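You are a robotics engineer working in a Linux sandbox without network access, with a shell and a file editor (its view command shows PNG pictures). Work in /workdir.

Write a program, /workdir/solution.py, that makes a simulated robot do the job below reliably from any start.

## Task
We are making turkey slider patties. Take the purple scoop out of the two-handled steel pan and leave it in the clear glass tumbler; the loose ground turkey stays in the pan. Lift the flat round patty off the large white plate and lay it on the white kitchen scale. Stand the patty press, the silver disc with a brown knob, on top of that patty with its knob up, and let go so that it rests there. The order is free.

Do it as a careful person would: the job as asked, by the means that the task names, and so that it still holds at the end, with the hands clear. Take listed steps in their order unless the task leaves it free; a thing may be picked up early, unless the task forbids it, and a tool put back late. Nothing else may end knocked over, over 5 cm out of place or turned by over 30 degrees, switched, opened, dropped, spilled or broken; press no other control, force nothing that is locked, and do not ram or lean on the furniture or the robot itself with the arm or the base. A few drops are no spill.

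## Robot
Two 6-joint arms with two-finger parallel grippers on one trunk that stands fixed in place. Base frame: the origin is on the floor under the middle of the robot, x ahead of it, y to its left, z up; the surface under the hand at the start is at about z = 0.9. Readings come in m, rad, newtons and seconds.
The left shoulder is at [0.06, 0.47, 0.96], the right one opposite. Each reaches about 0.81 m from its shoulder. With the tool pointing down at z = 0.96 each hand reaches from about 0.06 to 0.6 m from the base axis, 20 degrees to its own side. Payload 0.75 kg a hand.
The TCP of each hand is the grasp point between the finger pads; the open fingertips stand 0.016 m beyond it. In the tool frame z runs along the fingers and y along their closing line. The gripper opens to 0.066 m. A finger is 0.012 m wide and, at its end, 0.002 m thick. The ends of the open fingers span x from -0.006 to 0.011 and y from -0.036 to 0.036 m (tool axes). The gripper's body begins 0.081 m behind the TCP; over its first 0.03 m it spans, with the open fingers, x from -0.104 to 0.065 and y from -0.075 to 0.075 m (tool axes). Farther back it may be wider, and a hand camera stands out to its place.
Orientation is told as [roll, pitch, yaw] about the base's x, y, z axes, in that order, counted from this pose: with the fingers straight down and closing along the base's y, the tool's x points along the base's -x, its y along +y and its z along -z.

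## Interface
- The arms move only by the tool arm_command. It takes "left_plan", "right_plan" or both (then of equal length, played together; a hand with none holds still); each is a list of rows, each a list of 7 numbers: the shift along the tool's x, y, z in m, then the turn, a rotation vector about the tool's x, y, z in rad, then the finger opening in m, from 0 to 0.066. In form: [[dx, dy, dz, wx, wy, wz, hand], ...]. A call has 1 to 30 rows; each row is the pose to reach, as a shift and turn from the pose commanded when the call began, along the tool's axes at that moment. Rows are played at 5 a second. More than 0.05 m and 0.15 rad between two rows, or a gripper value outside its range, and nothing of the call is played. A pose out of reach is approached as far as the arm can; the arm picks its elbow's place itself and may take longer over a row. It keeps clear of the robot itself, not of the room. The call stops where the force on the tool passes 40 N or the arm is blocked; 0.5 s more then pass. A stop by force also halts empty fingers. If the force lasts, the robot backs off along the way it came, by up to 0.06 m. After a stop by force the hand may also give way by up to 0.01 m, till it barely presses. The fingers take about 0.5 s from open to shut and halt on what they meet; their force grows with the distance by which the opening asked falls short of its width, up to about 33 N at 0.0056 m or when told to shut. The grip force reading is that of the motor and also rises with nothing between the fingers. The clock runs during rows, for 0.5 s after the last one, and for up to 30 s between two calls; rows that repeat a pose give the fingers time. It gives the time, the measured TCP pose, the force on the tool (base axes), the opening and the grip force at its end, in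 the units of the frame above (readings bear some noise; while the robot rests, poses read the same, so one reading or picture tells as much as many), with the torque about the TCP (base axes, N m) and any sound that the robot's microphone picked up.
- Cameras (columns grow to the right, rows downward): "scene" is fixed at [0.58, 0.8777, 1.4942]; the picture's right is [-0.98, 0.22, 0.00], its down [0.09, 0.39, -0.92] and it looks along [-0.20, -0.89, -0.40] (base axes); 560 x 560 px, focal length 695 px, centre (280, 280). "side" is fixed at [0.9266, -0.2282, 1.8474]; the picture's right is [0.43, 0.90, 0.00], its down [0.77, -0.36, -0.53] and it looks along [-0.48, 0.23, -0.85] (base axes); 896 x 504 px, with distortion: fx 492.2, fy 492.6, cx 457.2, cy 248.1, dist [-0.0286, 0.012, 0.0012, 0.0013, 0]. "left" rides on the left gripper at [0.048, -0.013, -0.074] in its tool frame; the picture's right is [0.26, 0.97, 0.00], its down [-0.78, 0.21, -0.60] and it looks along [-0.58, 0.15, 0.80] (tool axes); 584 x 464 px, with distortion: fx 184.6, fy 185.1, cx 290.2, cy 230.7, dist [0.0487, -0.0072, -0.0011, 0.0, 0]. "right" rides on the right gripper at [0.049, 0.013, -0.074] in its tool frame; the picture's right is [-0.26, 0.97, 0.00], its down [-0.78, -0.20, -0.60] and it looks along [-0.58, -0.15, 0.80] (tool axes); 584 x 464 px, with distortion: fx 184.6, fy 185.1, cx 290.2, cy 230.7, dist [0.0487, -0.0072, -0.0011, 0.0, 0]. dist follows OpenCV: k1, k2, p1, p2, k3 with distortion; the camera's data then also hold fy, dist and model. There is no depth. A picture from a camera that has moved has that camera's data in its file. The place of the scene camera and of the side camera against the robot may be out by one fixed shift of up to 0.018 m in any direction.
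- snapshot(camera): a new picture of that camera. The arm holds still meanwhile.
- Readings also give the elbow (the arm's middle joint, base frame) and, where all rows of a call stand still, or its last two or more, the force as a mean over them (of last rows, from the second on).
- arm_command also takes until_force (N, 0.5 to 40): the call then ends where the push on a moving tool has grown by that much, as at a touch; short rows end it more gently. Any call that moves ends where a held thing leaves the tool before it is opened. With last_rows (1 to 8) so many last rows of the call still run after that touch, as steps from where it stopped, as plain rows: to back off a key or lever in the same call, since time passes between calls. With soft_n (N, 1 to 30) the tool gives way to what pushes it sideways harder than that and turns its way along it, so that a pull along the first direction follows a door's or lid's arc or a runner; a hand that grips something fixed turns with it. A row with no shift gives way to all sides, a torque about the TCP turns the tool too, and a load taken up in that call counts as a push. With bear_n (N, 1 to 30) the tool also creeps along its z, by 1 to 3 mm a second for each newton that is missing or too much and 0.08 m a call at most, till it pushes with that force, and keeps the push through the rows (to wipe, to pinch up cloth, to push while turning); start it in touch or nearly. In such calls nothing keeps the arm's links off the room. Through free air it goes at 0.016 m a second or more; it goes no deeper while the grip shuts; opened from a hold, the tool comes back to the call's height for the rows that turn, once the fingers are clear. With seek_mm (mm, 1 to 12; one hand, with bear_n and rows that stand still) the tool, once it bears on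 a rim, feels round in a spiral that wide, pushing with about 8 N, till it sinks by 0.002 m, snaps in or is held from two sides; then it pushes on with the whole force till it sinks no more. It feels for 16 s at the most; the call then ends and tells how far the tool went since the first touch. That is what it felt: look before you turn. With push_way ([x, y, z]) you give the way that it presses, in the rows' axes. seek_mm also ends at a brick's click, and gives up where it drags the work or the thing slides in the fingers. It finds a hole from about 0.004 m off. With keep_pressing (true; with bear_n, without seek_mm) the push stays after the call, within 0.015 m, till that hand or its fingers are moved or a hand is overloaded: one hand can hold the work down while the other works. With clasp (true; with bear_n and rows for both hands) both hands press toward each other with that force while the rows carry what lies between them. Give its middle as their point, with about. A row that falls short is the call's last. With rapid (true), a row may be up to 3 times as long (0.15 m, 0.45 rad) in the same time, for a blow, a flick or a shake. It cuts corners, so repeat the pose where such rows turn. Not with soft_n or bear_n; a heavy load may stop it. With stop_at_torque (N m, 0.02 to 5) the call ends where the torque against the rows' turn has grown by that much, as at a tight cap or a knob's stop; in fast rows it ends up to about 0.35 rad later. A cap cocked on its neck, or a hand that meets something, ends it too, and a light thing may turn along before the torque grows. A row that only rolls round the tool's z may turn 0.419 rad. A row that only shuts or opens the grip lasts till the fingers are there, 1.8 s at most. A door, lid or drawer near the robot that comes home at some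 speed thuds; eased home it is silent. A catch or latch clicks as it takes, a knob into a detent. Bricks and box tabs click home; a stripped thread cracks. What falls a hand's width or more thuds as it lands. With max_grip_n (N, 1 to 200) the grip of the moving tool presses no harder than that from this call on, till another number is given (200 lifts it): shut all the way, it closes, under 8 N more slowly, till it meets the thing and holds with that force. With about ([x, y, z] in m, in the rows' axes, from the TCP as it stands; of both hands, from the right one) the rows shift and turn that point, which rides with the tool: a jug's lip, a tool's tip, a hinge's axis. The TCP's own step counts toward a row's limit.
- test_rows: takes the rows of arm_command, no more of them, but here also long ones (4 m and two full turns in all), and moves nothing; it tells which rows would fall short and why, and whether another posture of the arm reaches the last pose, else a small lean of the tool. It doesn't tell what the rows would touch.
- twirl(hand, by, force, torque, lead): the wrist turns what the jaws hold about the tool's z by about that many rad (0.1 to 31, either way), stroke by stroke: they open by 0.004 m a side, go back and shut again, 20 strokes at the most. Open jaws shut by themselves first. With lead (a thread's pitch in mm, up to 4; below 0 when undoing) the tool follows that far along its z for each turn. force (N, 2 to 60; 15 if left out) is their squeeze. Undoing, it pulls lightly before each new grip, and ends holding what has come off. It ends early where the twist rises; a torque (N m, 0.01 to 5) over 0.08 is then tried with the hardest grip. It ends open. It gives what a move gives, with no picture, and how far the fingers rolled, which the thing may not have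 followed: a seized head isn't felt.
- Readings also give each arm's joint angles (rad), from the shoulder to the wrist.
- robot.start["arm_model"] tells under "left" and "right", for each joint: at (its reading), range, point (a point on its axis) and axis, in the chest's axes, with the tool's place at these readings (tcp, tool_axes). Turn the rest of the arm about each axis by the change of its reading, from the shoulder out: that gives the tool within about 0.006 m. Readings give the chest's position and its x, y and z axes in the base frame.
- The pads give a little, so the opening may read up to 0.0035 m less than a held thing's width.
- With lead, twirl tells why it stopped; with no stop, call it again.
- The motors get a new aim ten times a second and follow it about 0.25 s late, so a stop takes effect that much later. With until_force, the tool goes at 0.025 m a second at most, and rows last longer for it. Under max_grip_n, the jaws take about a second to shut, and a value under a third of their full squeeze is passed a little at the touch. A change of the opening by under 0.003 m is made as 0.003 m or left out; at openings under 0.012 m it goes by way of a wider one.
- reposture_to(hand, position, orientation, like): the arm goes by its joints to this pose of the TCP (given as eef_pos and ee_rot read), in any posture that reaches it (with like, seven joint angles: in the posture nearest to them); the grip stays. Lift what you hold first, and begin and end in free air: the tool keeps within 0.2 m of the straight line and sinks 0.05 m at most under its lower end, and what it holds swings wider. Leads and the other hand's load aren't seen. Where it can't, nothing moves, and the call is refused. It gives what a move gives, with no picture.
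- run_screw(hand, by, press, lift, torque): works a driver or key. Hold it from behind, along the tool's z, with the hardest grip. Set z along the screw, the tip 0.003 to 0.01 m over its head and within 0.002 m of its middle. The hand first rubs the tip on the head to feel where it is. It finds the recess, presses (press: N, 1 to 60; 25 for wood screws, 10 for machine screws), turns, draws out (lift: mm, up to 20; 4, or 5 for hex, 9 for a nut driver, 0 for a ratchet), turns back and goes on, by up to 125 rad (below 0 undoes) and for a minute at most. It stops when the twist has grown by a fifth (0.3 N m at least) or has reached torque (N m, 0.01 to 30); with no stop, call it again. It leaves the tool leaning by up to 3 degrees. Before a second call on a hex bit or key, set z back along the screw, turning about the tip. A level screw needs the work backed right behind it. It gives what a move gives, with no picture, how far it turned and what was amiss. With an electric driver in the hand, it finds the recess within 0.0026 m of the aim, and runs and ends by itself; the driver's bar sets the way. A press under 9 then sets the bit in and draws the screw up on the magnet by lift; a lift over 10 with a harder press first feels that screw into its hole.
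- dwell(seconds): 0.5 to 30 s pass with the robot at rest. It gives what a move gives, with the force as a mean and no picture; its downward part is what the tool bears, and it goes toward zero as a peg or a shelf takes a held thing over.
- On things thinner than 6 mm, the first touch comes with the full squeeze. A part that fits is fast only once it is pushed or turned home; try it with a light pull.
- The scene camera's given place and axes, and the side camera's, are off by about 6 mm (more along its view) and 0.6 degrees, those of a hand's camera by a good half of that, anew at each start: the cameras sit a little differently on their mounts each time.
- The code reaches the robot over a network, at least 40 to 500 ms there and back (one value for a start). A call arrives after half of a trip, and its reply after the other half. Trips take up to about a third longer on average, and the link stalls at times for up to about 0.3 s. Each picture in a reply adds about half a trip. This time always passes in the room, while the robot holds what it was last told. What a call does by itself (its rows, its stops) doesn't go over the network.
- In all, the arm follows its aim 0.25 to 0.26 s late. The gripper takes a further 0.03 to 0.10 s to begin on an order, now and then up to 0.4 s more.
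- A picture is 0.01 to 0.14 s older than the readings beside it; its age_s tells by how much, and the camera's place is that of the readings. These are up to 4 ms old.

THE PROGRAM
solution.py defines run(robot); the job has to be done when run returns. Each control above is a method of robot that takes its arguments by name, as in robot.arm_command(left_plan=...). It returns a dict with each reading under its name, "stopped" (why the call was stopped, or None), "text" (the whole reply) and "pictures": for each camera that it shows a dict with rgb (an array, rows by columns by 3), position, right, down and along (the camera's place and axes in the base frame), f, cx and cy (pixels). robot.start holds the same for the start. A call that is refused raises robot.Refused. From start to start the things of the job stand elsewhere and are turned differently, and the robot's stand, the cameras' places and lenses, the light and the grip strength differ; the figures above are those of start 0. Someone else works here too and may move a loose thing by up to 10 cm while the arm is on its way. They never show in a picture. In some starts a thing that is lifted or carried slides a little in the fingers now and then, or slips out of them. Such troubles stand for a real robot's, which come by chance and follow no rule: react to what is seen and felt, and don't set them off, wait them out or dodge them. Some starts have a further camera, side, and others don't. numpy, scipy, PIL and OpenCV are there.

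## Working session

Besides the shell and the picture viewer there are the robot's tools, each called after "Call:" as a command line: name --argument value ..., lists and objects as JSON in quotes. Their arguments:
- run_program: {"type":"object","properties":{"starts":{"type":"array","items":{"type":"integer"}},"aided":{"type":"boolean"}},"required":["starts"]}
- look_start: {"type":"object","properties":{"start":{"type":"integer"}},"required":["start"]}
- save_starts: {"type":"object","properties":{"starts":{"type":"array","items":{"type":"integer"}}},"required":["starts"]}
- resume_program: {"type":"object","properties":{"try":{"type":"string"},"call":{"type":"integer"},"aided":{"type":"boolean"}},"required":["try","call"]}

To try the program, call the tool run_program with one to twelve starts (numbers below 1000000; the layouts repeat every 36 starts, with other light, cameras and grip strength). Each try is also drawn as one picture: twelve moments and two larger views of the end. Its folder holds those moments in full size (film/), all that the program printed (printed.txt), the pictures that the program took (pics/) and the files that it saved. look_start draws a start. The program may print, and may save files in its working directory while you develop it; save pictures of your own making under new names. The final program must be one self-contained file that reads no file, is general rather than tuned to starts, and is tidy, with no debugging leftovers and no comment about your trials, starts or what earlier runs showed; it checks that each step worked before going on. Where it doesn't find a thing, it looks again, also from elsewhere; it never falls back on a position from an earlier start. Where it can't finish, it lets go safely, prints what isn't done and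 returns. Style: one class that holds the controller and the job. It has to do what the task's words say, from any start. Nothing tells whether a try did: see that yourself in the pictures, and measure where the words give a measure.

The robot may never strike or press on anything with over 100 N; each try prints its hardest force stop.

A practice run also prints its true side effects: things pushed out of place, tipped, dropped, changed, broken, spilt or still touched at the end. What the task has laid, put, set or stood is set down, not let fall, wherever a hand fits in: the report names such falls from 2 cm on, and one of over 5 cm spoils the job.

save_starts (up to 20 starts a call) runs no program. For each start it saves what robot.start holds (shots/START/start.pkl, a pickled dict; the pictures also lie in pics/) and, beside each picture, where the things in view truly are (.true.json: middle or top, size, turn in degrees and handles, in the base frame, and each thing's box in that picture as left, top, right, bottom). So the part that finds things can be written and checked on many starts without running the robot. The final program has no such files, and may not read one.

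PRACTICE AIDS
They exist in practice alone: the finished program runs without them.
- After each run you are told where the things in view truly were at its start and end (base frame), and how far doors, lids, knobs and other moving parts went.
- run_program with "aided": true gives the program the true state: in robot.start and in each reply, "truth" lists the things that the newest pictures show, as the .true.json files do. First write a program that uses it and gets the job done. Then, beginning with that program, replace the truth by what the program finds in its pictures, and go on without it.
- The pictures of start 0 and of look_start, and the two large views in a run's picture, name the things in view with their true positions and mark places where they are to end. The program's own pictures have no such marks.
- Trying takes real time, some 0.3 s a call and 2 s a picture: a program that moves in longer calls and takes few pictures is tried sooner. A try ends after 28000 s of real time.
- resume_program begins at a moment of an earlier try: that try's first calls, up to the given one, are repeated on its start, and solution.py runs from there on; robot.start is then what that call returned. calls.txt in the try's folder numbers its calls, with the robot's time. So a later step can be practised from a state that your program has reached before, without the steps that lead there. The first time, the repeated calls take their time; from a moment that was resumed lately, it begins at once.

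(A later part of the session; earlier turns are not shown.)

```bash
cd /workdir; ls; cat build.sh; wc -l src/*.py dev/*.py; cat src/a_geometry.py
```

```text
build.sh
dev
pics
runs
shots
solution.py
src
start0
#!/bin/bash
cd /workdir; cat src/[a-z]_*.py > dev/built.py
   308 src/a_geometry.py
   199 src/b_vision.py
   123 src/c_arms.py
    95 src/d_calibration.py
   102 src/e_planning.py
   110 src/f_finding.py
   314 src/g_job.py
  1251 dev/built.py
    44 dev/bundle.py
    12 dev/crop.py
    15 dev/crops.py
    16 dev/data.py
    45 dev/devjob.py
    21 dev/kin.py
    13 dev/layouts.py
    81 dev/lib.py
    16 dev/mont.py
    30 dev/pexp.py
    19 dev/replay.py
     5 dev/snaps.py
     8 dev/summ.py
    14 dev/t_dbg.py
    26 dev/t_find.py
    19 dev/t_glob.py
    21 dev/t_hand.py
     4 dev/t_ik.py
    19 dev/t_ov.py
     6 dev/t_own.py
    23 dev/t_plan.py
    17 dev/t_pur.py
    23 dev/t_ring.py
    19 dev/t_rz.py
    22 dev/t_shape.py
    10 dev/t_spot.py
     7 dev/t_sv.py
    23 dev/tri.py
    49 dev/truepose.py
  3129 total
"""Turkey sliders: patty onto the scale, press onto the patty, scoop into the tumbler."""
from itertools import product
from types import SimpleNamespace

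import cv2
import numpy as np
from scipy.ndimage import map_coordinates
from scipy.optimize import least_squares
from scipy.signal import fftconvolve
from scipy.spatial.distance import cdist
from scipy.spatial.transform import Rotation

UP = np.array([0.0, 0.0, 1.0])

# The arms (m, rad).
HANDS = ("left", "right")
SIGN = {"left": -1.0, "right": 1.0}
OTHER = {"left": "right", "right": "left"}
SHOULDER = {"left": np.array([0.06, 0.47, 0.96]), "right": np.array([0.06, -0.47, 0.96])}
UPPER_ARM, ELBOW_BEND, FOREARM, HAND_LENGTH = 0.30594, 0.1974, 0.3, 0.1997
JOINT_LOW = np.array([-2.9, -1.7, 0.48, -2.9, 0.25, -2.95])
JOINT_HIGH = np.array([2.9, 1.15, 2.95, 2.9, 2.1, 2.95])
TOOL_DOWN = np.diag([-1.0, 1.0, -1.0])
TOOL_ON_WRIST = np.array([[0.0, 0.0, 1.0], [0.0, 1.0, 0.0], [-1.0, 0.0, 0.0]])
OPEN = 0.066
FINGERTIP = 0.016
# Corners of one finger in tool axes, with y counted outward from its pad.
FINGER = np.array([[0.010, 0, 0.016], [-0.002, 0, 0.016], [0.010, 0.003, 0.016], [-0.002, 0.003, 0.016],
                   [0.024, 0.005, -0.05], [0.024, 0.034, -0.05], [-0.02, 0.005, -0.062],
                   [-0.02, 0.034, -0.062], [0.019, 0.006, -0.085], [-0.02, 0.006, -0.085],
                   [0.019, 0.034, -0.085]])
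# Spheres (x, y, z, radius) around one finger and around the rest of a hand; the last one is the wrist.
FINGER_BALLS = np.array([[0.004, 0.002, 0.011, 0.006], [0.004, 0.004, 0.0, 0.008], [0.004, 0.008, -0.015, 0.011],
                         [0.003, 0.012, -0.032, 0.016], [0.002, 0.018, -0.055, 0.022]])
HAND_BALLS = np.array([[0, 0.052, -0.1, 0.03], [0, -0.052, -0.1, 0.03], [0, 0, -0.11, 0.035], [0.048, 0, -0.095, 0.028],
                       [-0.04, 0, -0.12, 0.025], [-0.08, 0, -0.11, 0.033], [0, 0, -0.155, 0.04], [0, 0, -0.2, 0.042]])
PAD = np.array([0.003, 0.0, 0.003])

# How far each joint rests from its aim after moving up and after moving down, and how much that may vary.
TRAIL = np.array([[-0.0035, 0.003, 0.0, -0.004, -0.005, -0.004], [0.0035, 0.038, 0.016, 0.004, 0.005, 0.004]])
TRAIL_SLACK = np.array([0.006, 0.04, 0.03, 0.012, 0.02, 0.008])

# The calibration: its parts, each with a first guess and that guess's spread.
FIXED = ("scene", "side")
ARM_ERRORS = [0.02, 0.012, 0.012, 0.05, 0.035, 0.035] + [0.003] * 3 + [0.005] * 3
CAMERA_ERRORS = [0.014] * 3 + [0.012] * 3
PARTS = {"left": (0.0, ARM_ERRORS), "right": (0.0, ARM_ERRORS), "scene": (0.0, CAMERA_ERRORS),
         "side": (0.0, CAMERA_ERRORS), "table": (0.9, [0.004]), "bloom": (0.0, [0.3]),
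         "plate": (0.0, [0.06, 0.06, 0.001]), "scale": (0.0, [0.06, 0.06, 0.3]),
         "play": (0.0, [0.002, 0.002, 0.002, 0.004, 0.004, 0.004])}
FIRST_STATE = np.concatenate([np.full(len(spread), guess) for guess, spread in PARTS.values()])
FIRST_SPREAD = np.concatenate([spread for _, spread in PARTS.values()])
SLOTS = {name: slice(end - len(PARTS[name][1]), end)
         for name, end in zip(PARTS, np.cumsum([len(spread) for _, spread in PARTS.values()]))}
EDGE_NOISE = 0.7

# The things (m); heights count from the table.
PLATE_RADIUS, PLATE_RIM, PLATE_WELL = 0.127, 0.0215, 0.006
SCALE_HALF, SCALE_CORNER, SCALE_TOP = (0.085, 0.11), 0.016, 0.018
PATTY_HALF_HEIGHT, PATTY_SQUEEZE = 0.01, 0.64
WEIGHING_PAN = np.array([0.0, 0.018, SCALE_TOP])
KNOB_MIDDLE = 0.057
TUMBLER_BORE, TUMBLER_FLOOR, TUMBLER_RIM = (0.032, 0.0375), 0.015, 0.092
PAN_RADIUS, PAN_RIM = 0.155, 0.122
SCOOP_LENGTH, SCOOP_OPENING = 0.164, 0.056
# Level circles that show as edges (radius, height, weight), and the score from which a thing counts as seen.
RINGS = {"tumbler": [(0.039, 0.092, 0.65), (0.0345, 0.005, 0.35)], "press": [(0.0495, 0.004, 0.65), (0.019, 0.066, 0.35)],
         "pan": [(PAN_RADIUS, PAN_RIM - 0.003, 1.0)]}
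SEEN = {"tumbler": 0.3, "press": 0.45, "pan": 0.25}
# Upright cylinders to keep out of: radius and top.
CYLINDERS = {"tumbler": [(0.041, TUMBLER_RIM)], "press": [(0.05, 0.008), (0.02, 0.075)], "patty": [(0.04, 0.025)],
             "pan": [(PAN_RADIUS + 0.002, PAN_RIM)], "handles": [(0.21, PAN_RIM)], "plate": [(PLATE_RADIUS, PLATE_RIM)],
             "scale": [(0.125, SCALE_TOP + 0.003)]}
# Sides to look from: swing about the vertical, tilt and spin of the hand.
SURVEY = [(0, 0.3, 0), (0.9, 0.55, 0.6), (-0.9, 0.55, -0.6), (0, 0.1, 1.5), (0, 0.75, 0), (0, 0.3, -1.5), (0, 0.5, 2.7)]
SIDES = [(0.7, 0.6, 0), (-0.7, 0.6, 0), (0, 0.2, 0)]


def turn(vector):
    """Rotation matrix of a rotation vector."""
    return cv2.Rodrigues(np.asarray(vector, float))[0]


def turn_vector(matrix):
    return Rotation.from_matrix(matrix).as_rotvec()


def unit(vector):
    vector = np.asarray(vector, float)
    return vector / np.maximum(np.linalg.norm(vector, axis=-1, keepdims=True), 1e-12)


def frame(position=(0, 0, 0), axes=None):
    pose = np.eye(4)
    pose[:3, 3] = position
    if axes is not None:
        pose[:3, :3] = axes
    return pose


def twist(six):
    """Pose of a shift followed by a rotation vector."""
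    return frame(six[:3], turn(six[3:]))


def inverse(pose):
    return frame(-pose[:3, :3].T @ pose[:3, 3], pose[:3, :3].T)


def apply(pose, points):
    return np.asarray(points, float) @ pose[:3, :3].T + pose[:3, 3]


def shifted(pose, shift):
    return frame(pose[:3, 3] + shift, pose[:3, :3])


def moved(pose, balls):
    return np.c_[apply(pose, balls[:, :3]), balls[:, 3]]


def apart(first, second):
    """Least gap between two sets of spheres."""
    return (cdist(first[:, :3], second[:, :3]) - first[:, 3:] - second[:, 3]).min()


def between(first, second, part):
    swing = turn_vector(first[:3, :3].T @ second[:3, :3])
    return frame(first[:3, 3] + part * (second[:3, 3] - first[:3, 3]), first[:3, :3] @ turn(part * swing))


def distance(first, second):
    """Shift and angle between two poses."""
    return (np.linalg.norm(second[:3, 3] - first[:3, 3]),
            np.linalg.norm(turn_vector(first[:3, :3].T @ second[:3, :3])))


def flat(angle):
    return np.stack([np.cos(angle), np.sin(angle), np.zeros_like(angle, float)], -1)


def bearing(hand, point):
    return np.arctan2(point[1] - SHOULDER[hand][1], point[0] - SHOULDER[hand][0])


def tool_axes(heading, tilt=0.0, spin=0.0):
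    """Fingers down, leaned by tilt toward heading, then spun about their own line."""
    return turn([0, 0, heading]) @ turn([0, -tilt, 0]) @ TOOL_DOWN @ turn([0, 0, spin])


def forward(hand, q):
    """Tool pose at six joint angles."""
    sign = SIGN[hand]
    axes = turn([0, 0, sign * q[0]])
    point = SHOULDER[hand] + UPPER_ARM * (axes @ [np.sin(q[1] + ELBOW_BEND), 0, np.cos(q[1] + ELBOW_BEND)])
    axes = axes @ turn([0, q[1] + q[2] - np.pi / 2, 0])
    point = point + FOREARM * axes[:, 0]
    axes = axes @ turn([sign * q[3], 0, 0]) @ turn([0, q[4], 0]) @ turn([sign * q[5], 0, 0])
    return frame(point + HAND_LENGTH * axes[:, 0], axes @ TOOL_ON_WRIST)


def backward(hand, poses):
    """Joint angles for tool poses, elbow up and wrist bent forward; out of reach, the arm is left straight."""
    x, y, z = np.moveaxis(poses[..., :3, 3] - HAND_LENGTH * poses[..., :3, 2] - SHOULDER[hand], -1, 0)
    heading, out = np.arctan2(y, x), np.hypot(x, y)
    elbow = np.arccos(np.clip((out ** 2 + z ** 2 - UPPER_ARM ** 2 - FOREARM ** 2) / (2 * UPPER_ARM * FOREARM), -1, 1))
    upper = np.arctan2(out, z) - np.arctan2(FOREARM * np.sin(elbow), UPPER_ARM + FOREARM * np.cos(elbow))
    along, above = np.sin(upper + elbow)[..., None], np.cos(upper + elbow)[..., None]
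    forearm = np.stack([along * flat(heading) + above * UP, flat(heading + np.pi / 2), along * UP - above * flat(heading)], -2)
    rest, sign = forearm @ poses[..., :3, :3] @ TOOL_ON_WRIST.T, SIGN[hand]
    return np.stack([sign * heading, upper - ELBOW_BEND, elbow + ELBOW_BEND,
                     sign * np.arctan2(rest[..., 1, 0], -rest[..., 2, 0]), np.arccos(np.clip(rest[..., 0, 0], -1, 1)),
                     sign * np.arctan2(rest[..., 0, 1], rest[..., 0, 2])], -1)


def hand_balls(gap):
    finger = FINGER_BALLS + [0, gap / 2, 0, 0]
    return np.r_[finger, finger * [1, -1, 1, 1], HAND_BALLS]


def arm_balls(hand, q, gap):
    """Spheres around the fingers, the hand and the forearm."""
    balls = moved(forward(hand, q), hand_balls(gap))
    rise = q[1] + ELBOW_BEND
    elbow = SHOULDER[hand] + UPPER_ARM * (np.sin(rise) * flat(SIGN[hand] * q[0]) + np.cos(rise) * UP)
    return np.r_[balls, np.linspace(balls[-1], np.r_[elbow, 0.05], 7)[1:]]


def scoop_balls():
    """The scoop and its bowl as spheres: z runs from the handle's end to the bowl, which opens toward x."""
    handle = [[-0.001, side * min(0.0085 - 0.02 * along, 0.6 * along), along, 0.0047]
              for along in np.linspace(0.0047, 0.112, 25) for side in (-1, 0, 1)]
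    bowl = [[0.0055 - 1.15 * size, *(np.sqrt(1 - size / 0.0125) * flat(angle)[:2] * (0.025, 0.028) + (0, SCOOP_LENGTH - 0.027)), size]
            for size, count in ((0.003, 28), (0.007, 14), (0.0115, 6)) for angle in np.arange(count) * 2 * np.pi / count]
    return np.array(handle + bowl), np.array(bowl)


SCOOP, BOWL = scoop_balls()
HANDLE_END = np.array([[-0.001, 0.0, along] for along in (0.001, 0.004, 0.008, 0.014)])
LOADS = {"scoop": SCOOP, "patty": np.array([[*(0.025 * flat(angle)), 0.01] for angle in np.arange(8) * np.pi / 4]),
         "press": np.array([[*(0.045 * flat(angle) + 0.005 * UP), 0.005] for angle in np.arange(24) * np.pi / 12])}


def scoop_grasps(depths, inset):
    """Tool poses in the scoop's axes: so far down the handle, on its edges or faces, leaning along it."""
    grasps = [frame([0, 0, depth], turn([0, 0, roll]) @ turn([0, lean, 0])) @ frame(-PAD - [0, 0, inset])
              for depth, roll, lean in product(depths, np.arange(4) * np.pi / 2, np.arange(-2, 2.01, 0.125))]
    return np.array([grasp for grasp in grasps if apart(moved(grasp, HAND_BALLS), SCOOP) > 0.005])


def scoop_entries():
    """Ways into the tumbler: the scoop's pose over the rim and on the floor, and how near it then is to the glass."""
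    entries, plays = [], []
    for lean, roll in product((0.2, 0.35, 0.48, 0.6), np.arange(8) * np.pi / 4):
        balls = moved(frame(axes=tool_axes(0, lean, roll)), SCOOP)
        middle = balls[-len(BOWL):, :3].mean(0)
        lift = TUMBLER_FLOOR - (balls[:, 2] - balls[:, 3]).min()
        inside = balls[balls[:, 2] + lift < TUMBLER_RIM + 0.003] - [*middle[:2], -lift, 0]
        bore = np.interp(inside[:, 2], (TUMBLER_FLOOR, TUMBLER_RIM), TUMBLER_BORE) - inside[:, 3]
        play, ahead = max(((bore - np.hypot(inside[:, 0] + ahead, inside[:, 1])).min(), ahead) for ahead in np.arange(0, 0.012, 0.001))
        low = frame([ahead - middle[0], -middle[1], lift], tool_axes(0, lean, roll))
        bowl = apply(low, BOWL[:, :3].mean(0))
        for heading, flatter in product(np.arange(24) * np.pi / 12, (0.0, 0.35)):
            high = frame((TUMBLER_RIM + 0.045) * UP, turn([0, -flatter, 0])) @ shifted(low, -bowl)
            entries.append(frame(axes=turn([0, 0, heading])) @ np.array([high, low]))
            plays.append(play - 0.003 * flatter)
    return np.array(entries), np.array(plays)


ENTRIES, ENTRY_PLAY = scoop_entries()


def pixels(view, local):
    """Pixels of points given in a camera's axes; NaN behind the camera."""
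    depth = np.where(local[..., 2] > 0.002, local[..., 2], np.nan)
    x, y = local[..., 0] / depth, local[..., 1] / depth
    k1, k2, p1, p2, k3 = view.dist
    r = np.minimum(x * x + y * y, 4.5)
    gain = 1 + r * (k1 + r * (k2 + r * k3))
    return np.stack([view.K[0, 0] * (x * gain + 2 * p1 * x * y + p2 * (r + 2 * x * x)) + view.K[0, 2],
                     view.K[1, 1] * (y * gain + p1 * (r + 2 * y * y) + 2 * p2 * x * y) + view.K[1, 2]], -1)


def project(view, points, eye=None):
    eye = view.eye if eye is None else eye
    return pixels(view, (np.asarray(points, float) - eye[:3, 3]) @ eye[:3, :3])


def rays(view, uv):
    """Unit lines of sight through pixels, in base axes."""
    uv = np.asarray(uv, float)
    plain = cv2.undistortPointsIter(uv.reshape(-1, 1, 2), view.K, view.dist, None, None,
                                    (cv2.TERM_CRITERIA_COUNT, 20, 0)).reshape(uv.shape)
    return unit(np.concatenate([plain, np.ones(uv.shape[:-1] + (1,))], -1)) @ view.eye[:3, :3].T


def on_level(view, uv, height):
    """Where the lines of sight through pixels meet a level plane."""
    lines = rays(view, uv)
    return view.eye[:3, 3] + lines * ((height - view.eye[2, 3]) / np.minimum(lines[..., 2:], -1e-3))


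def sample(image, uv):
    """Image values at pixels; NaN outside the picture."""
    uv = np.nan_to_num(uv, nan=-9.0)
    return map_coordinates(image, [uv[..., 1], uv[..., 0]], order=1, cval=np.nan)


def circle(radius, height, count):
    """Points of a level circle and their outward normals."""
    normals = flat(np.linspace(0, 2 * np.pi, count, endpoint=False))
    return radius * normals + height * UP, normals


def rounded_rectangle(half, corner, height, count):
    along = np.linspace(-1, 1, count)
    points, normals = [], []
    for side in (-1, 1):
        points += [np.c_[np.full(count, side * half[0]), along * (half[1] - corner), np.full(count, height)],
                   np.c_[along * (half[0] - corner), np.full(count, side * half[1]), np.full(count, height)]]
        normals += [np.tile([side, 0.0, 0.0], (count, 1)), np.tile([0.0, side, 0.0], (count, 1))]
    return np.concatenate(points), np.concatenate(normals)


OUTLINES = {"plate": circle(PLATE_RADIUS, PLATE_RIM, 72),
            "scale": rounded_rectangle(SCALE_HALF, SCALE_CORNER, SCALE_TOP - 0.0015, 18)}


def picture_normals(to_pixels, points, normals):
    """Pixels of a level outline and its unit outward normals in the picture."""
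    uv = to_pixels(points)
    along = unit(to_pixels(points + 1e-4 * np.cross(UP, normals)) - uv)
    across = np.stack([along[..., 1], -along[..., 0]], -1)
    outward = to_pixels(points + 1e-4 * normals) - uv
    return uv, across * np.sign((across * outward).sum(-1, keepdims=True))


def bright_edges(image, uv, normals, reach):
    """Along each normal, the sharpest step from bright to dark within reach: its pixel and whether it is one."""
    steps = np.arange(-np.max(reach) - 3, np.max(reach) + 3.01, 0.5)
    values = sample(image, uv[:, None] + steps[None, :, None] * normals[:, None])
    inside, outside, steps = values[:, :-12], values[:, 12:], steps[6:-6]
    valid = (np.abs(steps) <= np.reshape(reach, (-1, 1))) & (outside < 0.6 * inside) & (inside > 0.12)
    slope = np.where(valid, np.nan_to_num(values[:, 5:-7] - values[:, 7:-5]), 0)
    best = slope.argmax(1)
    weight = np.maximum(slope - 0.5 * slope.max(1, keepdims=True), 0) * (np.abs(steps - steps[best][:, None]) <= 2)
    offset = (weight * steps).sum(1) / np.maximum(weight.sum(1), 1e-9)
    return uv + offset[:, None] * normals, slope.max(1) > 0.02
```

```bash
cd /workdir; cat src/b_vision.py
```

```text
def new_view(name, picture):
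    """A picture with its lens, its given place and how white each pixel is."""
    left, _, right = np.linalg.svd(np.array([picture["right"], picture["down"], picture["along"]]).T)
    given = frame(picture["position"], left @ right)
    rgb = cv2.GaussianBlur(np.asarray(picture["rgb"], np.float32) / 255, (0, 0), 0.7)
    lens = np.array([[picture["f"], 0, picture["cx"]], [0, picture.get("fy", picture["f"]), picture["cy"]], [0, 0, 1]])
    return SimpleNamespace(name=name, rgb=rgb, K=lens, dist=np.array(picture.get("dist", np.zeros(5)), float),
                           given=given, eye=given, white=rgb[..., 1:].mean(2) ** 1.6,
                           shade=np.log(rgb.mean(2) + 0.04), hidden=np.zeros(rgb.shape[:2], bool))


def cover(view, points, grow=0):
    """Mask of the convex hull of points."""
    mask = np.zeros(view.hidden.shape, np.uint8)
    uv = project(view, points)
    uv = uv[np.isfinite(uv[:, 0])]
    if len(uv) > 2:
        hull = cv2.convexHull(np.clip(uv, -3000, 3000).round().astype(np.int32))
        cv2.fillConvexPoly(mask, hull, 1)
        if grow:
            cv2.polylines(mask, [hull], True, 1, 2 * grow)
    return mask > 0


def level_grid(middle, half, cell, height):
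    xs, ys = (m + cell * np.arange(-round(h / cell), round(h / cell) + 1) for m, h in zip(middle[:2], half))
    return np.stack(np.broadcast_arrays(xs[:, None], ys[None, :], height), -1)


def spot_white(view, name, table, avoid=None):
    """Best match of the plate or the scale in a picture: its score and its x, y and turn (the display toward -y)."""
    cell = 0.005
    grid = level_grid((0.45, -0.15), (0.4, 0.75), cell, table + 0.02)
    white = np.nan_to_num(np.clip(sample(np.where(view.hidden, np.nan, view.white), project(view, grid)) / 0.45, 0, 1) - 0.5)
    patch = level_grid((0, 0), (0.175, 0.175), cell, 0.0)
    best = (-1.0, None)
    for angle in [0.0] if name == "plate" else np.arange(-np.pi / 2, np.pi / 2, np.pi / 24):
        if name == "plate":
            out = np.linalg.norm(patch, axis=-1) - PLATE_RADIUS
        else:
            out = (np.abs((patch @ turn([0, 0, angle]))[..., :2]) - SCALE_HALF).max(-1)
        inner, outer = (out < -0.004) & (out > -0.06), (out > 0.006) & (out < 0.03)
        score = cv2.filter2D(white, -1, inner / inner.sum() - outer / outer.sum(), borderType=cv2.BORDER_CONSTANT)
        if avoid is not None:
            score[np.linalg.norm(grid[..., :2] - avoid, axis=-1) < 0.17] = -1
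        at = np.unravel_index(score.argmax(), score.shape)
        if score[at] > best[0]:
            best = (score[at], np.r_[grid[at][:2], angle])
    if name == "scale" and best[1] is not None:
        ends = [frame([*best[1][:2], table], turn([0, 0, best[1][2] + flip])) for flip in (0, np.pi)]
        strip = level_grid((0, -0.085), (0.065, 0.012), 0.002, SCALE_TOP)
        marks = [np.std(sample(view.white, project(view, apply(end, strip)))) for end in ends]
        best[1][2] += np.pi * (marks[1] > marks[0])
    return best


def trace_white(view, points, normals, reach):
    """Follow a white outline in a picture: which points were found, where, across what, and their share."""
    shift = np.zeros(6)
    for width in np.maximum(reach * np.array([1, 0.6, 0.3, 0.15, 0.1]), 2.5):
        uv, across = picture_normals(lambda p: project(view, p, view.eye @ twist(shift)), points, normals)
        seen = np.flatnonzero(np.isfinite(sample(view.white, uv)))
        if len(seen) < 20:
            return None
        edges, found = bright_edges(view.white, uv[seen], across[seen], width)
        index, edges, across = seen[found], edges[found], across[seen][found]

        def misses(six):
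            off = np.nan_to_num(((project(view, points[index], view.eye @ twist(six)) - edges) * across).sum(1))
            return np.r_[off, six[:3] / (0.0005 * reach), six[3:] / (0.001 * reach)]

        fit = least_squares(misses, shift, loss="cauchy", f_scale=max(width / 6, 0.5), x_scale=0.01, max_nfev=12)
        shift = fit.x
    good = np.abs(fit.fun[:-6]) < 1.0
    return SimpleNamespace(index=index[good], edges=edges[good], across=across[good], share=good.sum() / len(seen))


def patty_outline(view, guess, reach=0.07):
    """Outline of the meat-coloured patch nearest to a point, on that point's level; None if there is none."""
    cell = 0.0007
    grid = level_grid(guess, (reach, reach), cell, guess[2])
    meat = sample(np.where(view.hidden, np.nan, view.rgb[..., 0] - view.rgb[..., 2]), project(view, grid))
    if np.isfinite(meat).mean() < 0.2:
        return None
    around = np.nanpercentile(meat, 30)
    peak = np.percentile(np.nan_to_num(cv2.blur(np.nan_to_num(meat), (int(0.03 / cell),) * 2)), 99.9)
    if peak - around < 0.12:
        return None
    disc = cv2.getStructuringElement(cv2.MORPH_ELLIPSE, (int(0.006 / cell) | 1,) * 2)
    mask = cv2.morphologyEx((np.nan_to_num(meat) > (peak + around) / 2).astype(np.uint8), cv2.MORPH_OPEN, disc)
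    outlines = [grid[c[:, 0, 1], c[:, 0, 0]] for c in cv2.findContours(mask, cv2.RETR_EXTERNAL, cv2.CHAIN_APPROX_NONE)[0]
                if 0.0018 < cv2.contourArea(c) * cell ** 2 < 0.006]
    whole = [outline for outline in outlines if np.abs(outline - guess).max() < reach - 2 * cell]
    return min(whole, key=lambda outline: np.linalg.norm(outline.mean(0) - guess), default=None)


def centroid(outline):
    moments = cv2.moments(1000 * outline[:, :2].astype(np.float32))
    return np.r_[np.array([moments["m10"], moments["m01"]]) / moments["m00"] / 1000, outline[0, 2]]


def ring_score(view, name, base, middle, half, cell):
    """For each place of a level grid, how well a picture's edges follow the circles of a thing standing there."""
    total = 0.0
    for radius, height, weight in RINGS[name]:
        margin = int(radius / cell) + 5
        grid = level_grid(middle, cell * (np.round(np.divide(half, cell)) + margin), cell, base + height)
        along_x, along_y = np.gradient(sample(view.shade, project(view, grid)))
        seen, slope = np.isfinite(along_x + along_y), np.nan_to_num(along_x + 1j * along_y)
        energy = cv2.GaussianBlur(np.abs(slope) ** 2, (0, 0), 1.0)
        field = slope ** 2 / (energy + 1e-9 + (2 * np.median(energy[seen]) if seen.sum() > 200 else np.inf))
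        steps = cell * np.arange(-margin, margin + 1)
        offset = steps[:, None] + 1j * steps
        ring = np.exp(-0.5 * ((np.abs(offset) - radius) / cell) ** 2)
        kernel = ring / ring.sum() * np.exp(-2j * np.angle(offset))
        total = total + weight * fftconvolve(field, kernel, "valid").real
    return total, grid[margin:-margin, margin:-margin] * [1, 1, 0] + base * UP


def spot_rings(views, name, base, middle, half):
    """Where a round thing stands, by the three pictures that show it best: the score and the pose."""
    cells = (0.004, 0.002) if name == "pan" else (0.002, 0.001)
    for cell, reach in zip(cells, (half, (0.012, 0.012))):
        scores, grids = zip(*[ring_score(view, name, base, middle, reach, cell) for view in views])
        score = np.sort(scores, 0)[-3:].mean(0)
        middle = grids[0][np.unravel_index(score.argmax(), score.shape)]
    return score.max(), frame(middle)


def purple_mask(view):
    red, green, blue = np.moveaxis(view.rgb, 2, 0)
    purple = np.minimum(blue - green, 3 * (red - green) + 0.03) / (blue + green + 0.12)
    count, labels = cv2.connectedComponents((purple > 0.03).astype(np.uint8))
    strong = np.bincount(labels[purple > 0.1], minlength=count)
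    return (strong >= max(12, 0.15 * strong.max()))[labels]


def scoop_sights(views, holder=None):
    """Lines of sight along the scoop's outline, in base axes or in those of the hand that holds it; None without any."""
    origins, lines, blur, maps = [], [], [], []
    for view in views:
        mask, into = purple_mask(view), inverse(view.tools[holder]) if holder else np.eye(4)
        if mask.any():
            uv = np.concatenate(cv2.findContours(mask.astype(np.uint8), cv2.RETR_EXTERNAL, cv2.CHAIN_APPROX_NONE)[0])[:, 0]
            uv = uv[::len(uv) // 60 + 1]
            origins.append(np.tile(apply(into, view.eye[:3, 3]), (len(uv), 1)))
            lines.append(rays(view, uv) @ into[:3, :3].T)
            blur += [1 / view.K[0, 0]] * len(uv)
            maps.append((view, cv2.distanceTransform((~mask & ~view.hidden).astype(np.uint8), cv2.DIST_L2, 5)))
    return SimpleNamespace(origins=np.concatenate(origins), lines=np.concatenate(lines), blur=np.array(blur),
                           count=len(maps), maps=[] if holder else maps) if maps else None


def scoop_misses(sights, pose, slack):
    """How far each line of sight passes from the scoop, and how far the handle's free end lies from anything purple.

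    A line that cuts the scoop counts little, since other things may hide parts of it."""
    origins, lines = apply(inverse(pose), sights.origins), sights.lines @ pose[:3, :3]
    along = lines @ SCOOP[:, :3].T - (lines * origins).sum(1, keepdims=True)
    gap = (np.sqrt(np.abs(cdist(origins, SCOOP[:, :3], "sqeuclidean") - along ** 2)) - SCOOP[:, 3]).min(1)
    misses = [gap / np.hypot(slack, sights.blur * np.linalg.norm(origins - SCOOP[:, :3].mean(0), axis=1))]
    for view, to_purple in sights.maps:
        pixel = np.linalg.norm(view.eye[:3, 3] - pose[:3, 3]) / view.K[0, 0]
        misses.append(np.nan_to_num(sample(to_purple, project(view, apply(pose, HANDLE_END)))) * pixel / np.hypot(slack, pixel))
    miss = np.concatenate(misses)
    return np.where(miss > 0, 3 * np.sqrt(np.log1p((miss / 3) ** 2)), 0.5 * np.tanh(miss / 0.5))


def fit_scoop(sights, guesses, shift, angle):
    """The scoop's pose near one of some guesses, and the share of its outline that fits."""
    spread = np.r_[np.ones(3) * shift, np.ones(3) * angle] / 2
    fits = []
    for guess in guesses:
        six = np.zeros(6)
        for slack in (0.008, 0.003, 0.001):
            fit = least_squares(lambda s: np.r_[scoop_misses(sights, guess @ twist(s), slack), s / spread], six,
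                                x_scale=np.repeat([0.01, 0.1], 3), max_nfev=15, ftol=1e-3)
            six = fit.x
        fits.append((fit.cost, guess @ twist(six), np.mean(fit.fun[:-6] < 1.5)))
    return min(fits, key=lambda fit: fit[0])[1:]


def spot_scoop(sights, table):
    """A scoop at rest, its bowl on the ground, from several pictures: its pose and the share of its outline that fits."""
    across = np.eye(3) - sights.lines[:, :, None] * sights.lines[:, None]
    weight = np.ones(len(across))
    for _ in range(8):
        middle = np.linalg.solve(np.einsum("n,nij->ij", weight, across), np.einsum("n,nij,nj->i", weight, across, sights.origins))
        weight = 1 / (0.03 ** 2 + (np.einsum("nij,nj->ni", across, middle - sights.origins) ** 2).sum(1))
    guesses = []
    for heading, tilt, along in product(np.arange(16) * np.pi / 8, np.arange(0.3, 1.6, 0.3), np.arange(0.02, 0.13, 0.025)):
        guess = frame(middle, tool_axes(heading, tilt, np.pi)) @ frame([0, 0, -along])
        if -0.01 < apply(guess, BOWL[:, :3].mean(0))[2] - table < 0.075:
            guesses.append(guess)
    guesses.sort(key=lambda guess: (scoop_misses(sights, guess, 0.008) ** 2).sum())
    rolled = [guess @ twist([0, 0, 0, 0, 0, roll]) for guess in guesses[:4] for roll in (0, np.pi)]
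    return fit_scoop(sights, rolled, 0.05, (1.0, 1.0, 0.1)) if rolled else (None, 0.0)
```

```bash
cd /workdir; cat src/c_arms.py src/d_calibration.py
```

```text
class Job:
    """The controller of both arms, what it knows of the table, and the job."""

    def __init__(self, robot):
        self.robot = robot
        self.reading, self.joints = {}, {}
        self.note(robot.start)
        self.aim = dict(self.joints)
        self.opening = {hand: OPEN for hand in HANDS}
        self.trail = {hand: TRAIL.copy() for hand in HANDS}
        self.mount = {hand: inverse(self.reading[hand]) @ new_view(hand, robot.start["pictures"][hand]).given
                      for hand in HANDS}
        self.fixed = [name for name in FIXED if name in robot.start["pictures"]]
        self.state, self.spread = FIRST_STATE.copy(), np.diag(FIRST_SPREAD ** 2)
        self.landmarks, self.things, self.held = set(), {}, {}
        self.unknown = 0.13

    # Moving.

    def note(self, reply):
        self.reply = reply
        for hand in HANDS:
            axes = Rotation.from_euler("xyz", reply[hand + "_ee_rot"]).as_matrix() @ TOOL_DOWN
            self.reading[hand] = frame(reply[hand + "_eef_pos"], axes)
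            read = np.array(reply[hand + "_joint angles"])[[0, 1, 3, 4, 5, 6]]
            finer = backward(hand, self.reading[hand])
            self.joints[hand] = finer if np.abs(finer - read).max() < 0.01 else read

    def offsets(self, hand):
        return self.state[SLOTS[hand]][:6]

    def posture(self, hand):
        return self.joints[hand] + self.offsets(hand)

    def pose(self, hand):
        return forward(hand, self.posture(hand))

    def gap(self, hand):
        return self.reply[hand + "_finger_gap"]

    def within_range(self, hand, q):
        return ((JOINT_LOW < q - self.offsets(hand)) & (q - self.offsets(hand) < JOINT_HIGH)).all()

    def solve(self, hand, pose):
        q = backward(hand, pose)
        return q if self.within_range(hand, q) else None

    def reset_aim(self, hand):
        """Make the robot's commanded pose known again by setting it outright."""
        q = np.clip(self.joints[hand] - self.trail[hand].mean(0), JOINT_LOW, JOINT_HIGH)
        pose = forward(hand, q)
        self.note(self.robot.reposture_to(
            hand=hand, position=pose[:3, 3].tolist(), like=np.insert(q, 2, 0.0).tolist(),
            orientation=Rotation.from_matrix(pose[:3, :3] @ TOOL_DOWN).as_euler("xyz").tolist()))
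        self.aim[hand] = q

    def play(self, hand, aims, **options):
        """Send joint aims as rows, thirty to a call."""
        steps = []
        for before, aim in zip([self.aim[hand], *aims], aims):
            shift, angle = distance(forward(hand, before), forward(hand, aim))
            count = int(max(shift / 0.045, angle / 0.14)) + 1
            steps += [before + (aim - before) * (i + 1) / count for i in range(count)]
        for first in range(0, len(steps), 30):
            origin = inverse(forward(hand, self.aim[hand]))
            moves = [origin @ forward(hand, aim) for aim in steps[first:first + 30]]
            rows = [[*move[:3, 3].tolist(), *turn_vector(move[:3, :3]).tolist(), self.opening[hand]] for move in moves]
            self.note(self.robot.arm_command(**{hand + "_plan": rows}, **options))
            self.aim[hand] = steps[first:first + 30][-1]
            stopped = self.reply["stopped"]
            if stopped:
                if hand in self.held:
                    self.opening[hand] = min(self.opening[hand], max(self.gap(hand), 0.0))
                self.reset_aim(hand)
                raise RuntimeError(f"the {hand} arm stopped: {stopped}")

    def follow(self, hand, postures, free=True):
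        """Go through postures, leading each joint by as much as it trails; a free move updates that lead."""
        at, aim, aims = self.joints[hand], self.aim[hand], []
        way = np.zeros(6)
        for q in postures:
            wanted = q - self.offsets(hand)
            moving = np.abs(wanted - at) > 0.0008
            way = np.where(moving, np.sign(wanted - at), way)
            aim = np.where(moving, wanted - np.where(way > 0, *self.trail[hand]), aim)
            at = np.where(moving, wanted, at)
            aims.append(aim)
        self.play(hand, aims + [aim])
        if free:
            seen = np.clip(self.joints[hand] - aim, TRAIL - TRAIL_SLACK, TRAIL + TRAIL_SLACK)
            self.trail[hand] += 0.7 * np.array([way > 0, way < 0]) * (seen - self.trail[hand])

    def line(self, hand, start, goal, step=0.02):
        """Postures along a straight line of the tool; None if a part of it is out of reach."""
        shift, angle = distance(start, goal)
        count = int(max(shift / step, angle / (5 * step))) + 1
        postures = [self.solve(hand, between(start, goal, (i + 1) / count)) for i in range(count)]
        return None if any(q is None for q in postures) else postures

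    def glide(self, hand, goal, step=0.02, free=True):
        postures = self.line(hand, self.pose(hand), goal, step)
        if postures is None:
            raise RuntimeError(f"a straight move is out of the {hand} arm's reach")
        self.follow(hand, postures, free)

    def settle(self, hand, goal, tolerance=0.0015, step=0.01):
        for _ in range(5):
            shift, angle = distance(self.pose(hand), goal)
            if shift < tolerance and angle < 10 * tolerance:
                return
            self.glide(hand, goal, step)

    def swing(self, hand, first, second, step=0.03):
        """Postures along a straight line of the joints."""
        shift = distance(forward(hand, first), forward(hand, second))[0]
        count = int(max(shift / step, np.abs(second - first).max() / (3.5 * step))) + 1
        return [first + (second - first) * (i + 1) / count for i in range(count)]

    def grip(self, hand, opening, force=200):
        self.opening[hand] = opening
        self.play(hand, [self.aim[hand]] * 3, max_grip_n=force)

    # Looking. Every picture that shows the plate or the scale refines where the arms and cameras truly are.

    @property
    def table(self):
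        return self.state[SLOTS["table"]][0]

    def landmark(self, name, state=None):
        state = self.state if state is None else state
        x, y, angle = state[SLOTS[name]]
        return frame([x, y, state[SLOTS["table"]][0]], turn([0, 0, angle]))

    def camera(self, view, state):
        errors = state[SLOTS[view.name]]
        if view.name in FIXED:
            return view.given @ twist(errors)
        return forward(view.name, view.q + errors[:6] + state[SLOTS["play"]]) @ view.on_tool @ twist(errors[6:])

    def forget(self, name, guess):
        slot = SLOTS[name]
        self.spread[slot, :] = self.spread[:, slot] = 0
        self.state[slot], self.spread[slot, slot] = guess, np.diag(FIRST_SPREAD[slot] ** 2)

    def look(self, name):
        view = new_view(name, self.robot.snapshot(camera=name)["pictures"][name])
        return self.take_in(view)

    def take_in(self, view):
        self.forget("play", 0.0)
        if view.name in HANDS:
            view.q = self.joints[view.name]
            view.on_tool = inverse(forward(view.name, view.q)) @ view.given
        view.eye = self.camera(view, self.state)
        if view.name in HANDS:
            tool = view.eye @ inverse(self.mount[view.name] @ twist(self.state[SLOTS[view.name]][6:]))
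            for side in (-1, 1):
                view.hidden |= cover(view, apply(tool, (FINGER + [0, self.gap(view.name) / 2, 0]) * [1, side, 1]), 8)
        view.white[view.hidden] = view.shade[view.hidden] = np.nan
        view.tools = {hand: self.pose(hand) for hand in HANDS}
        view.found = [name for name in sorted(OUTLINES, key=self.doubt) if self.register(view, name)]
        return view

    def doubt(self, name):
        return np.sqrt(np.trace(self.spread[SLOTS[name], SLOTS[name]][:2, :2]))

    def slopes(self, function, state):
        value = function(state)
        return value, np.stack([function(state + step) - value for step in 1e-6 * np.eye(len(state))], -1) * 1e6

    def register(self, view, name):
        """Refine the calibration by one landmark's outline; take the landmark up anew if it has moved."""
        points, normals = OUTLINES[name]
        for fresh in (False, True) if name in self.landmarks else (True,):
            kept = self.state.copy(), self.spread.copy()
            if fresh:
                other = [self.landmark(n)[:2, 3] for n in OUTLINES if n != name and n in self.landmarks]
                score, guess = spot_white(view, name, self.table, *other)
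                if score < 0.62 or name in self.landmarks and np.linalg.norm(guess[:2] - self.landmark(name)[:2, 3]) < 0.015:
                    return False
                self.forget(name, guess)
            pose = self.landmark(name)
            middle, slope = self.slopes(lambda s: project(view, self.landmark(name, s)[:3, 3], self.camera(view, s)), self.state)
            if not np.isfinite(middle).all():
                return False
            reach = np.clip(3 * np.sqrt(np.trace(slope @ self.spread @ slope.T)), 5, 16 if fresh else 30)
            trace = trace_white(view, apply(pose, points), normals @ pose[:3, :3].T, reach)
            if trace is None and not fresh:
                return False
            if trace is not None and trace.share > (0.65 if fresh else 0.5) and self.update(view, name, trace):
                self.landmarks.add(name)
                return True
            self.state, self.spread = kept
        return False

    def update(self, view, name, trace):
        """One step of an iterated Kalman filter; refused if the outline is too far from where it was expected."""
        points = OUTLINES[name][0][trace.index]

        def misses(state):
            uv = project(view, apply(self.landmark(name, state), points), self.camera(view, state))
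            return ((uv - trace.edges) * trace.across).sum(1) + state[SLOTS["bloom"]][0]

        state = self.state
        for _ in range(3):
            miss, slope = self.slopes(misses, state)
            weight = np.linalg.inv(slope @ self.spread @ slope.T + np.eye(len(miss)) * EDGE_NOISE ** 2)
            surprise = slope @ (state - self.state) - miss
            gain = self.spread @ slope.T @ weight
            state = self.state + gain @ surprise
        if not surprise @ weight @ surprise < 30 + 0.3 * len(miss):
            return False
        self.state, self.spread = state, self.spread - gain @ slope @ self.spread
        self.spread = (self.spread + self.spread.T) / 2
        view.eye = self.camera(view, state)
        return True
```

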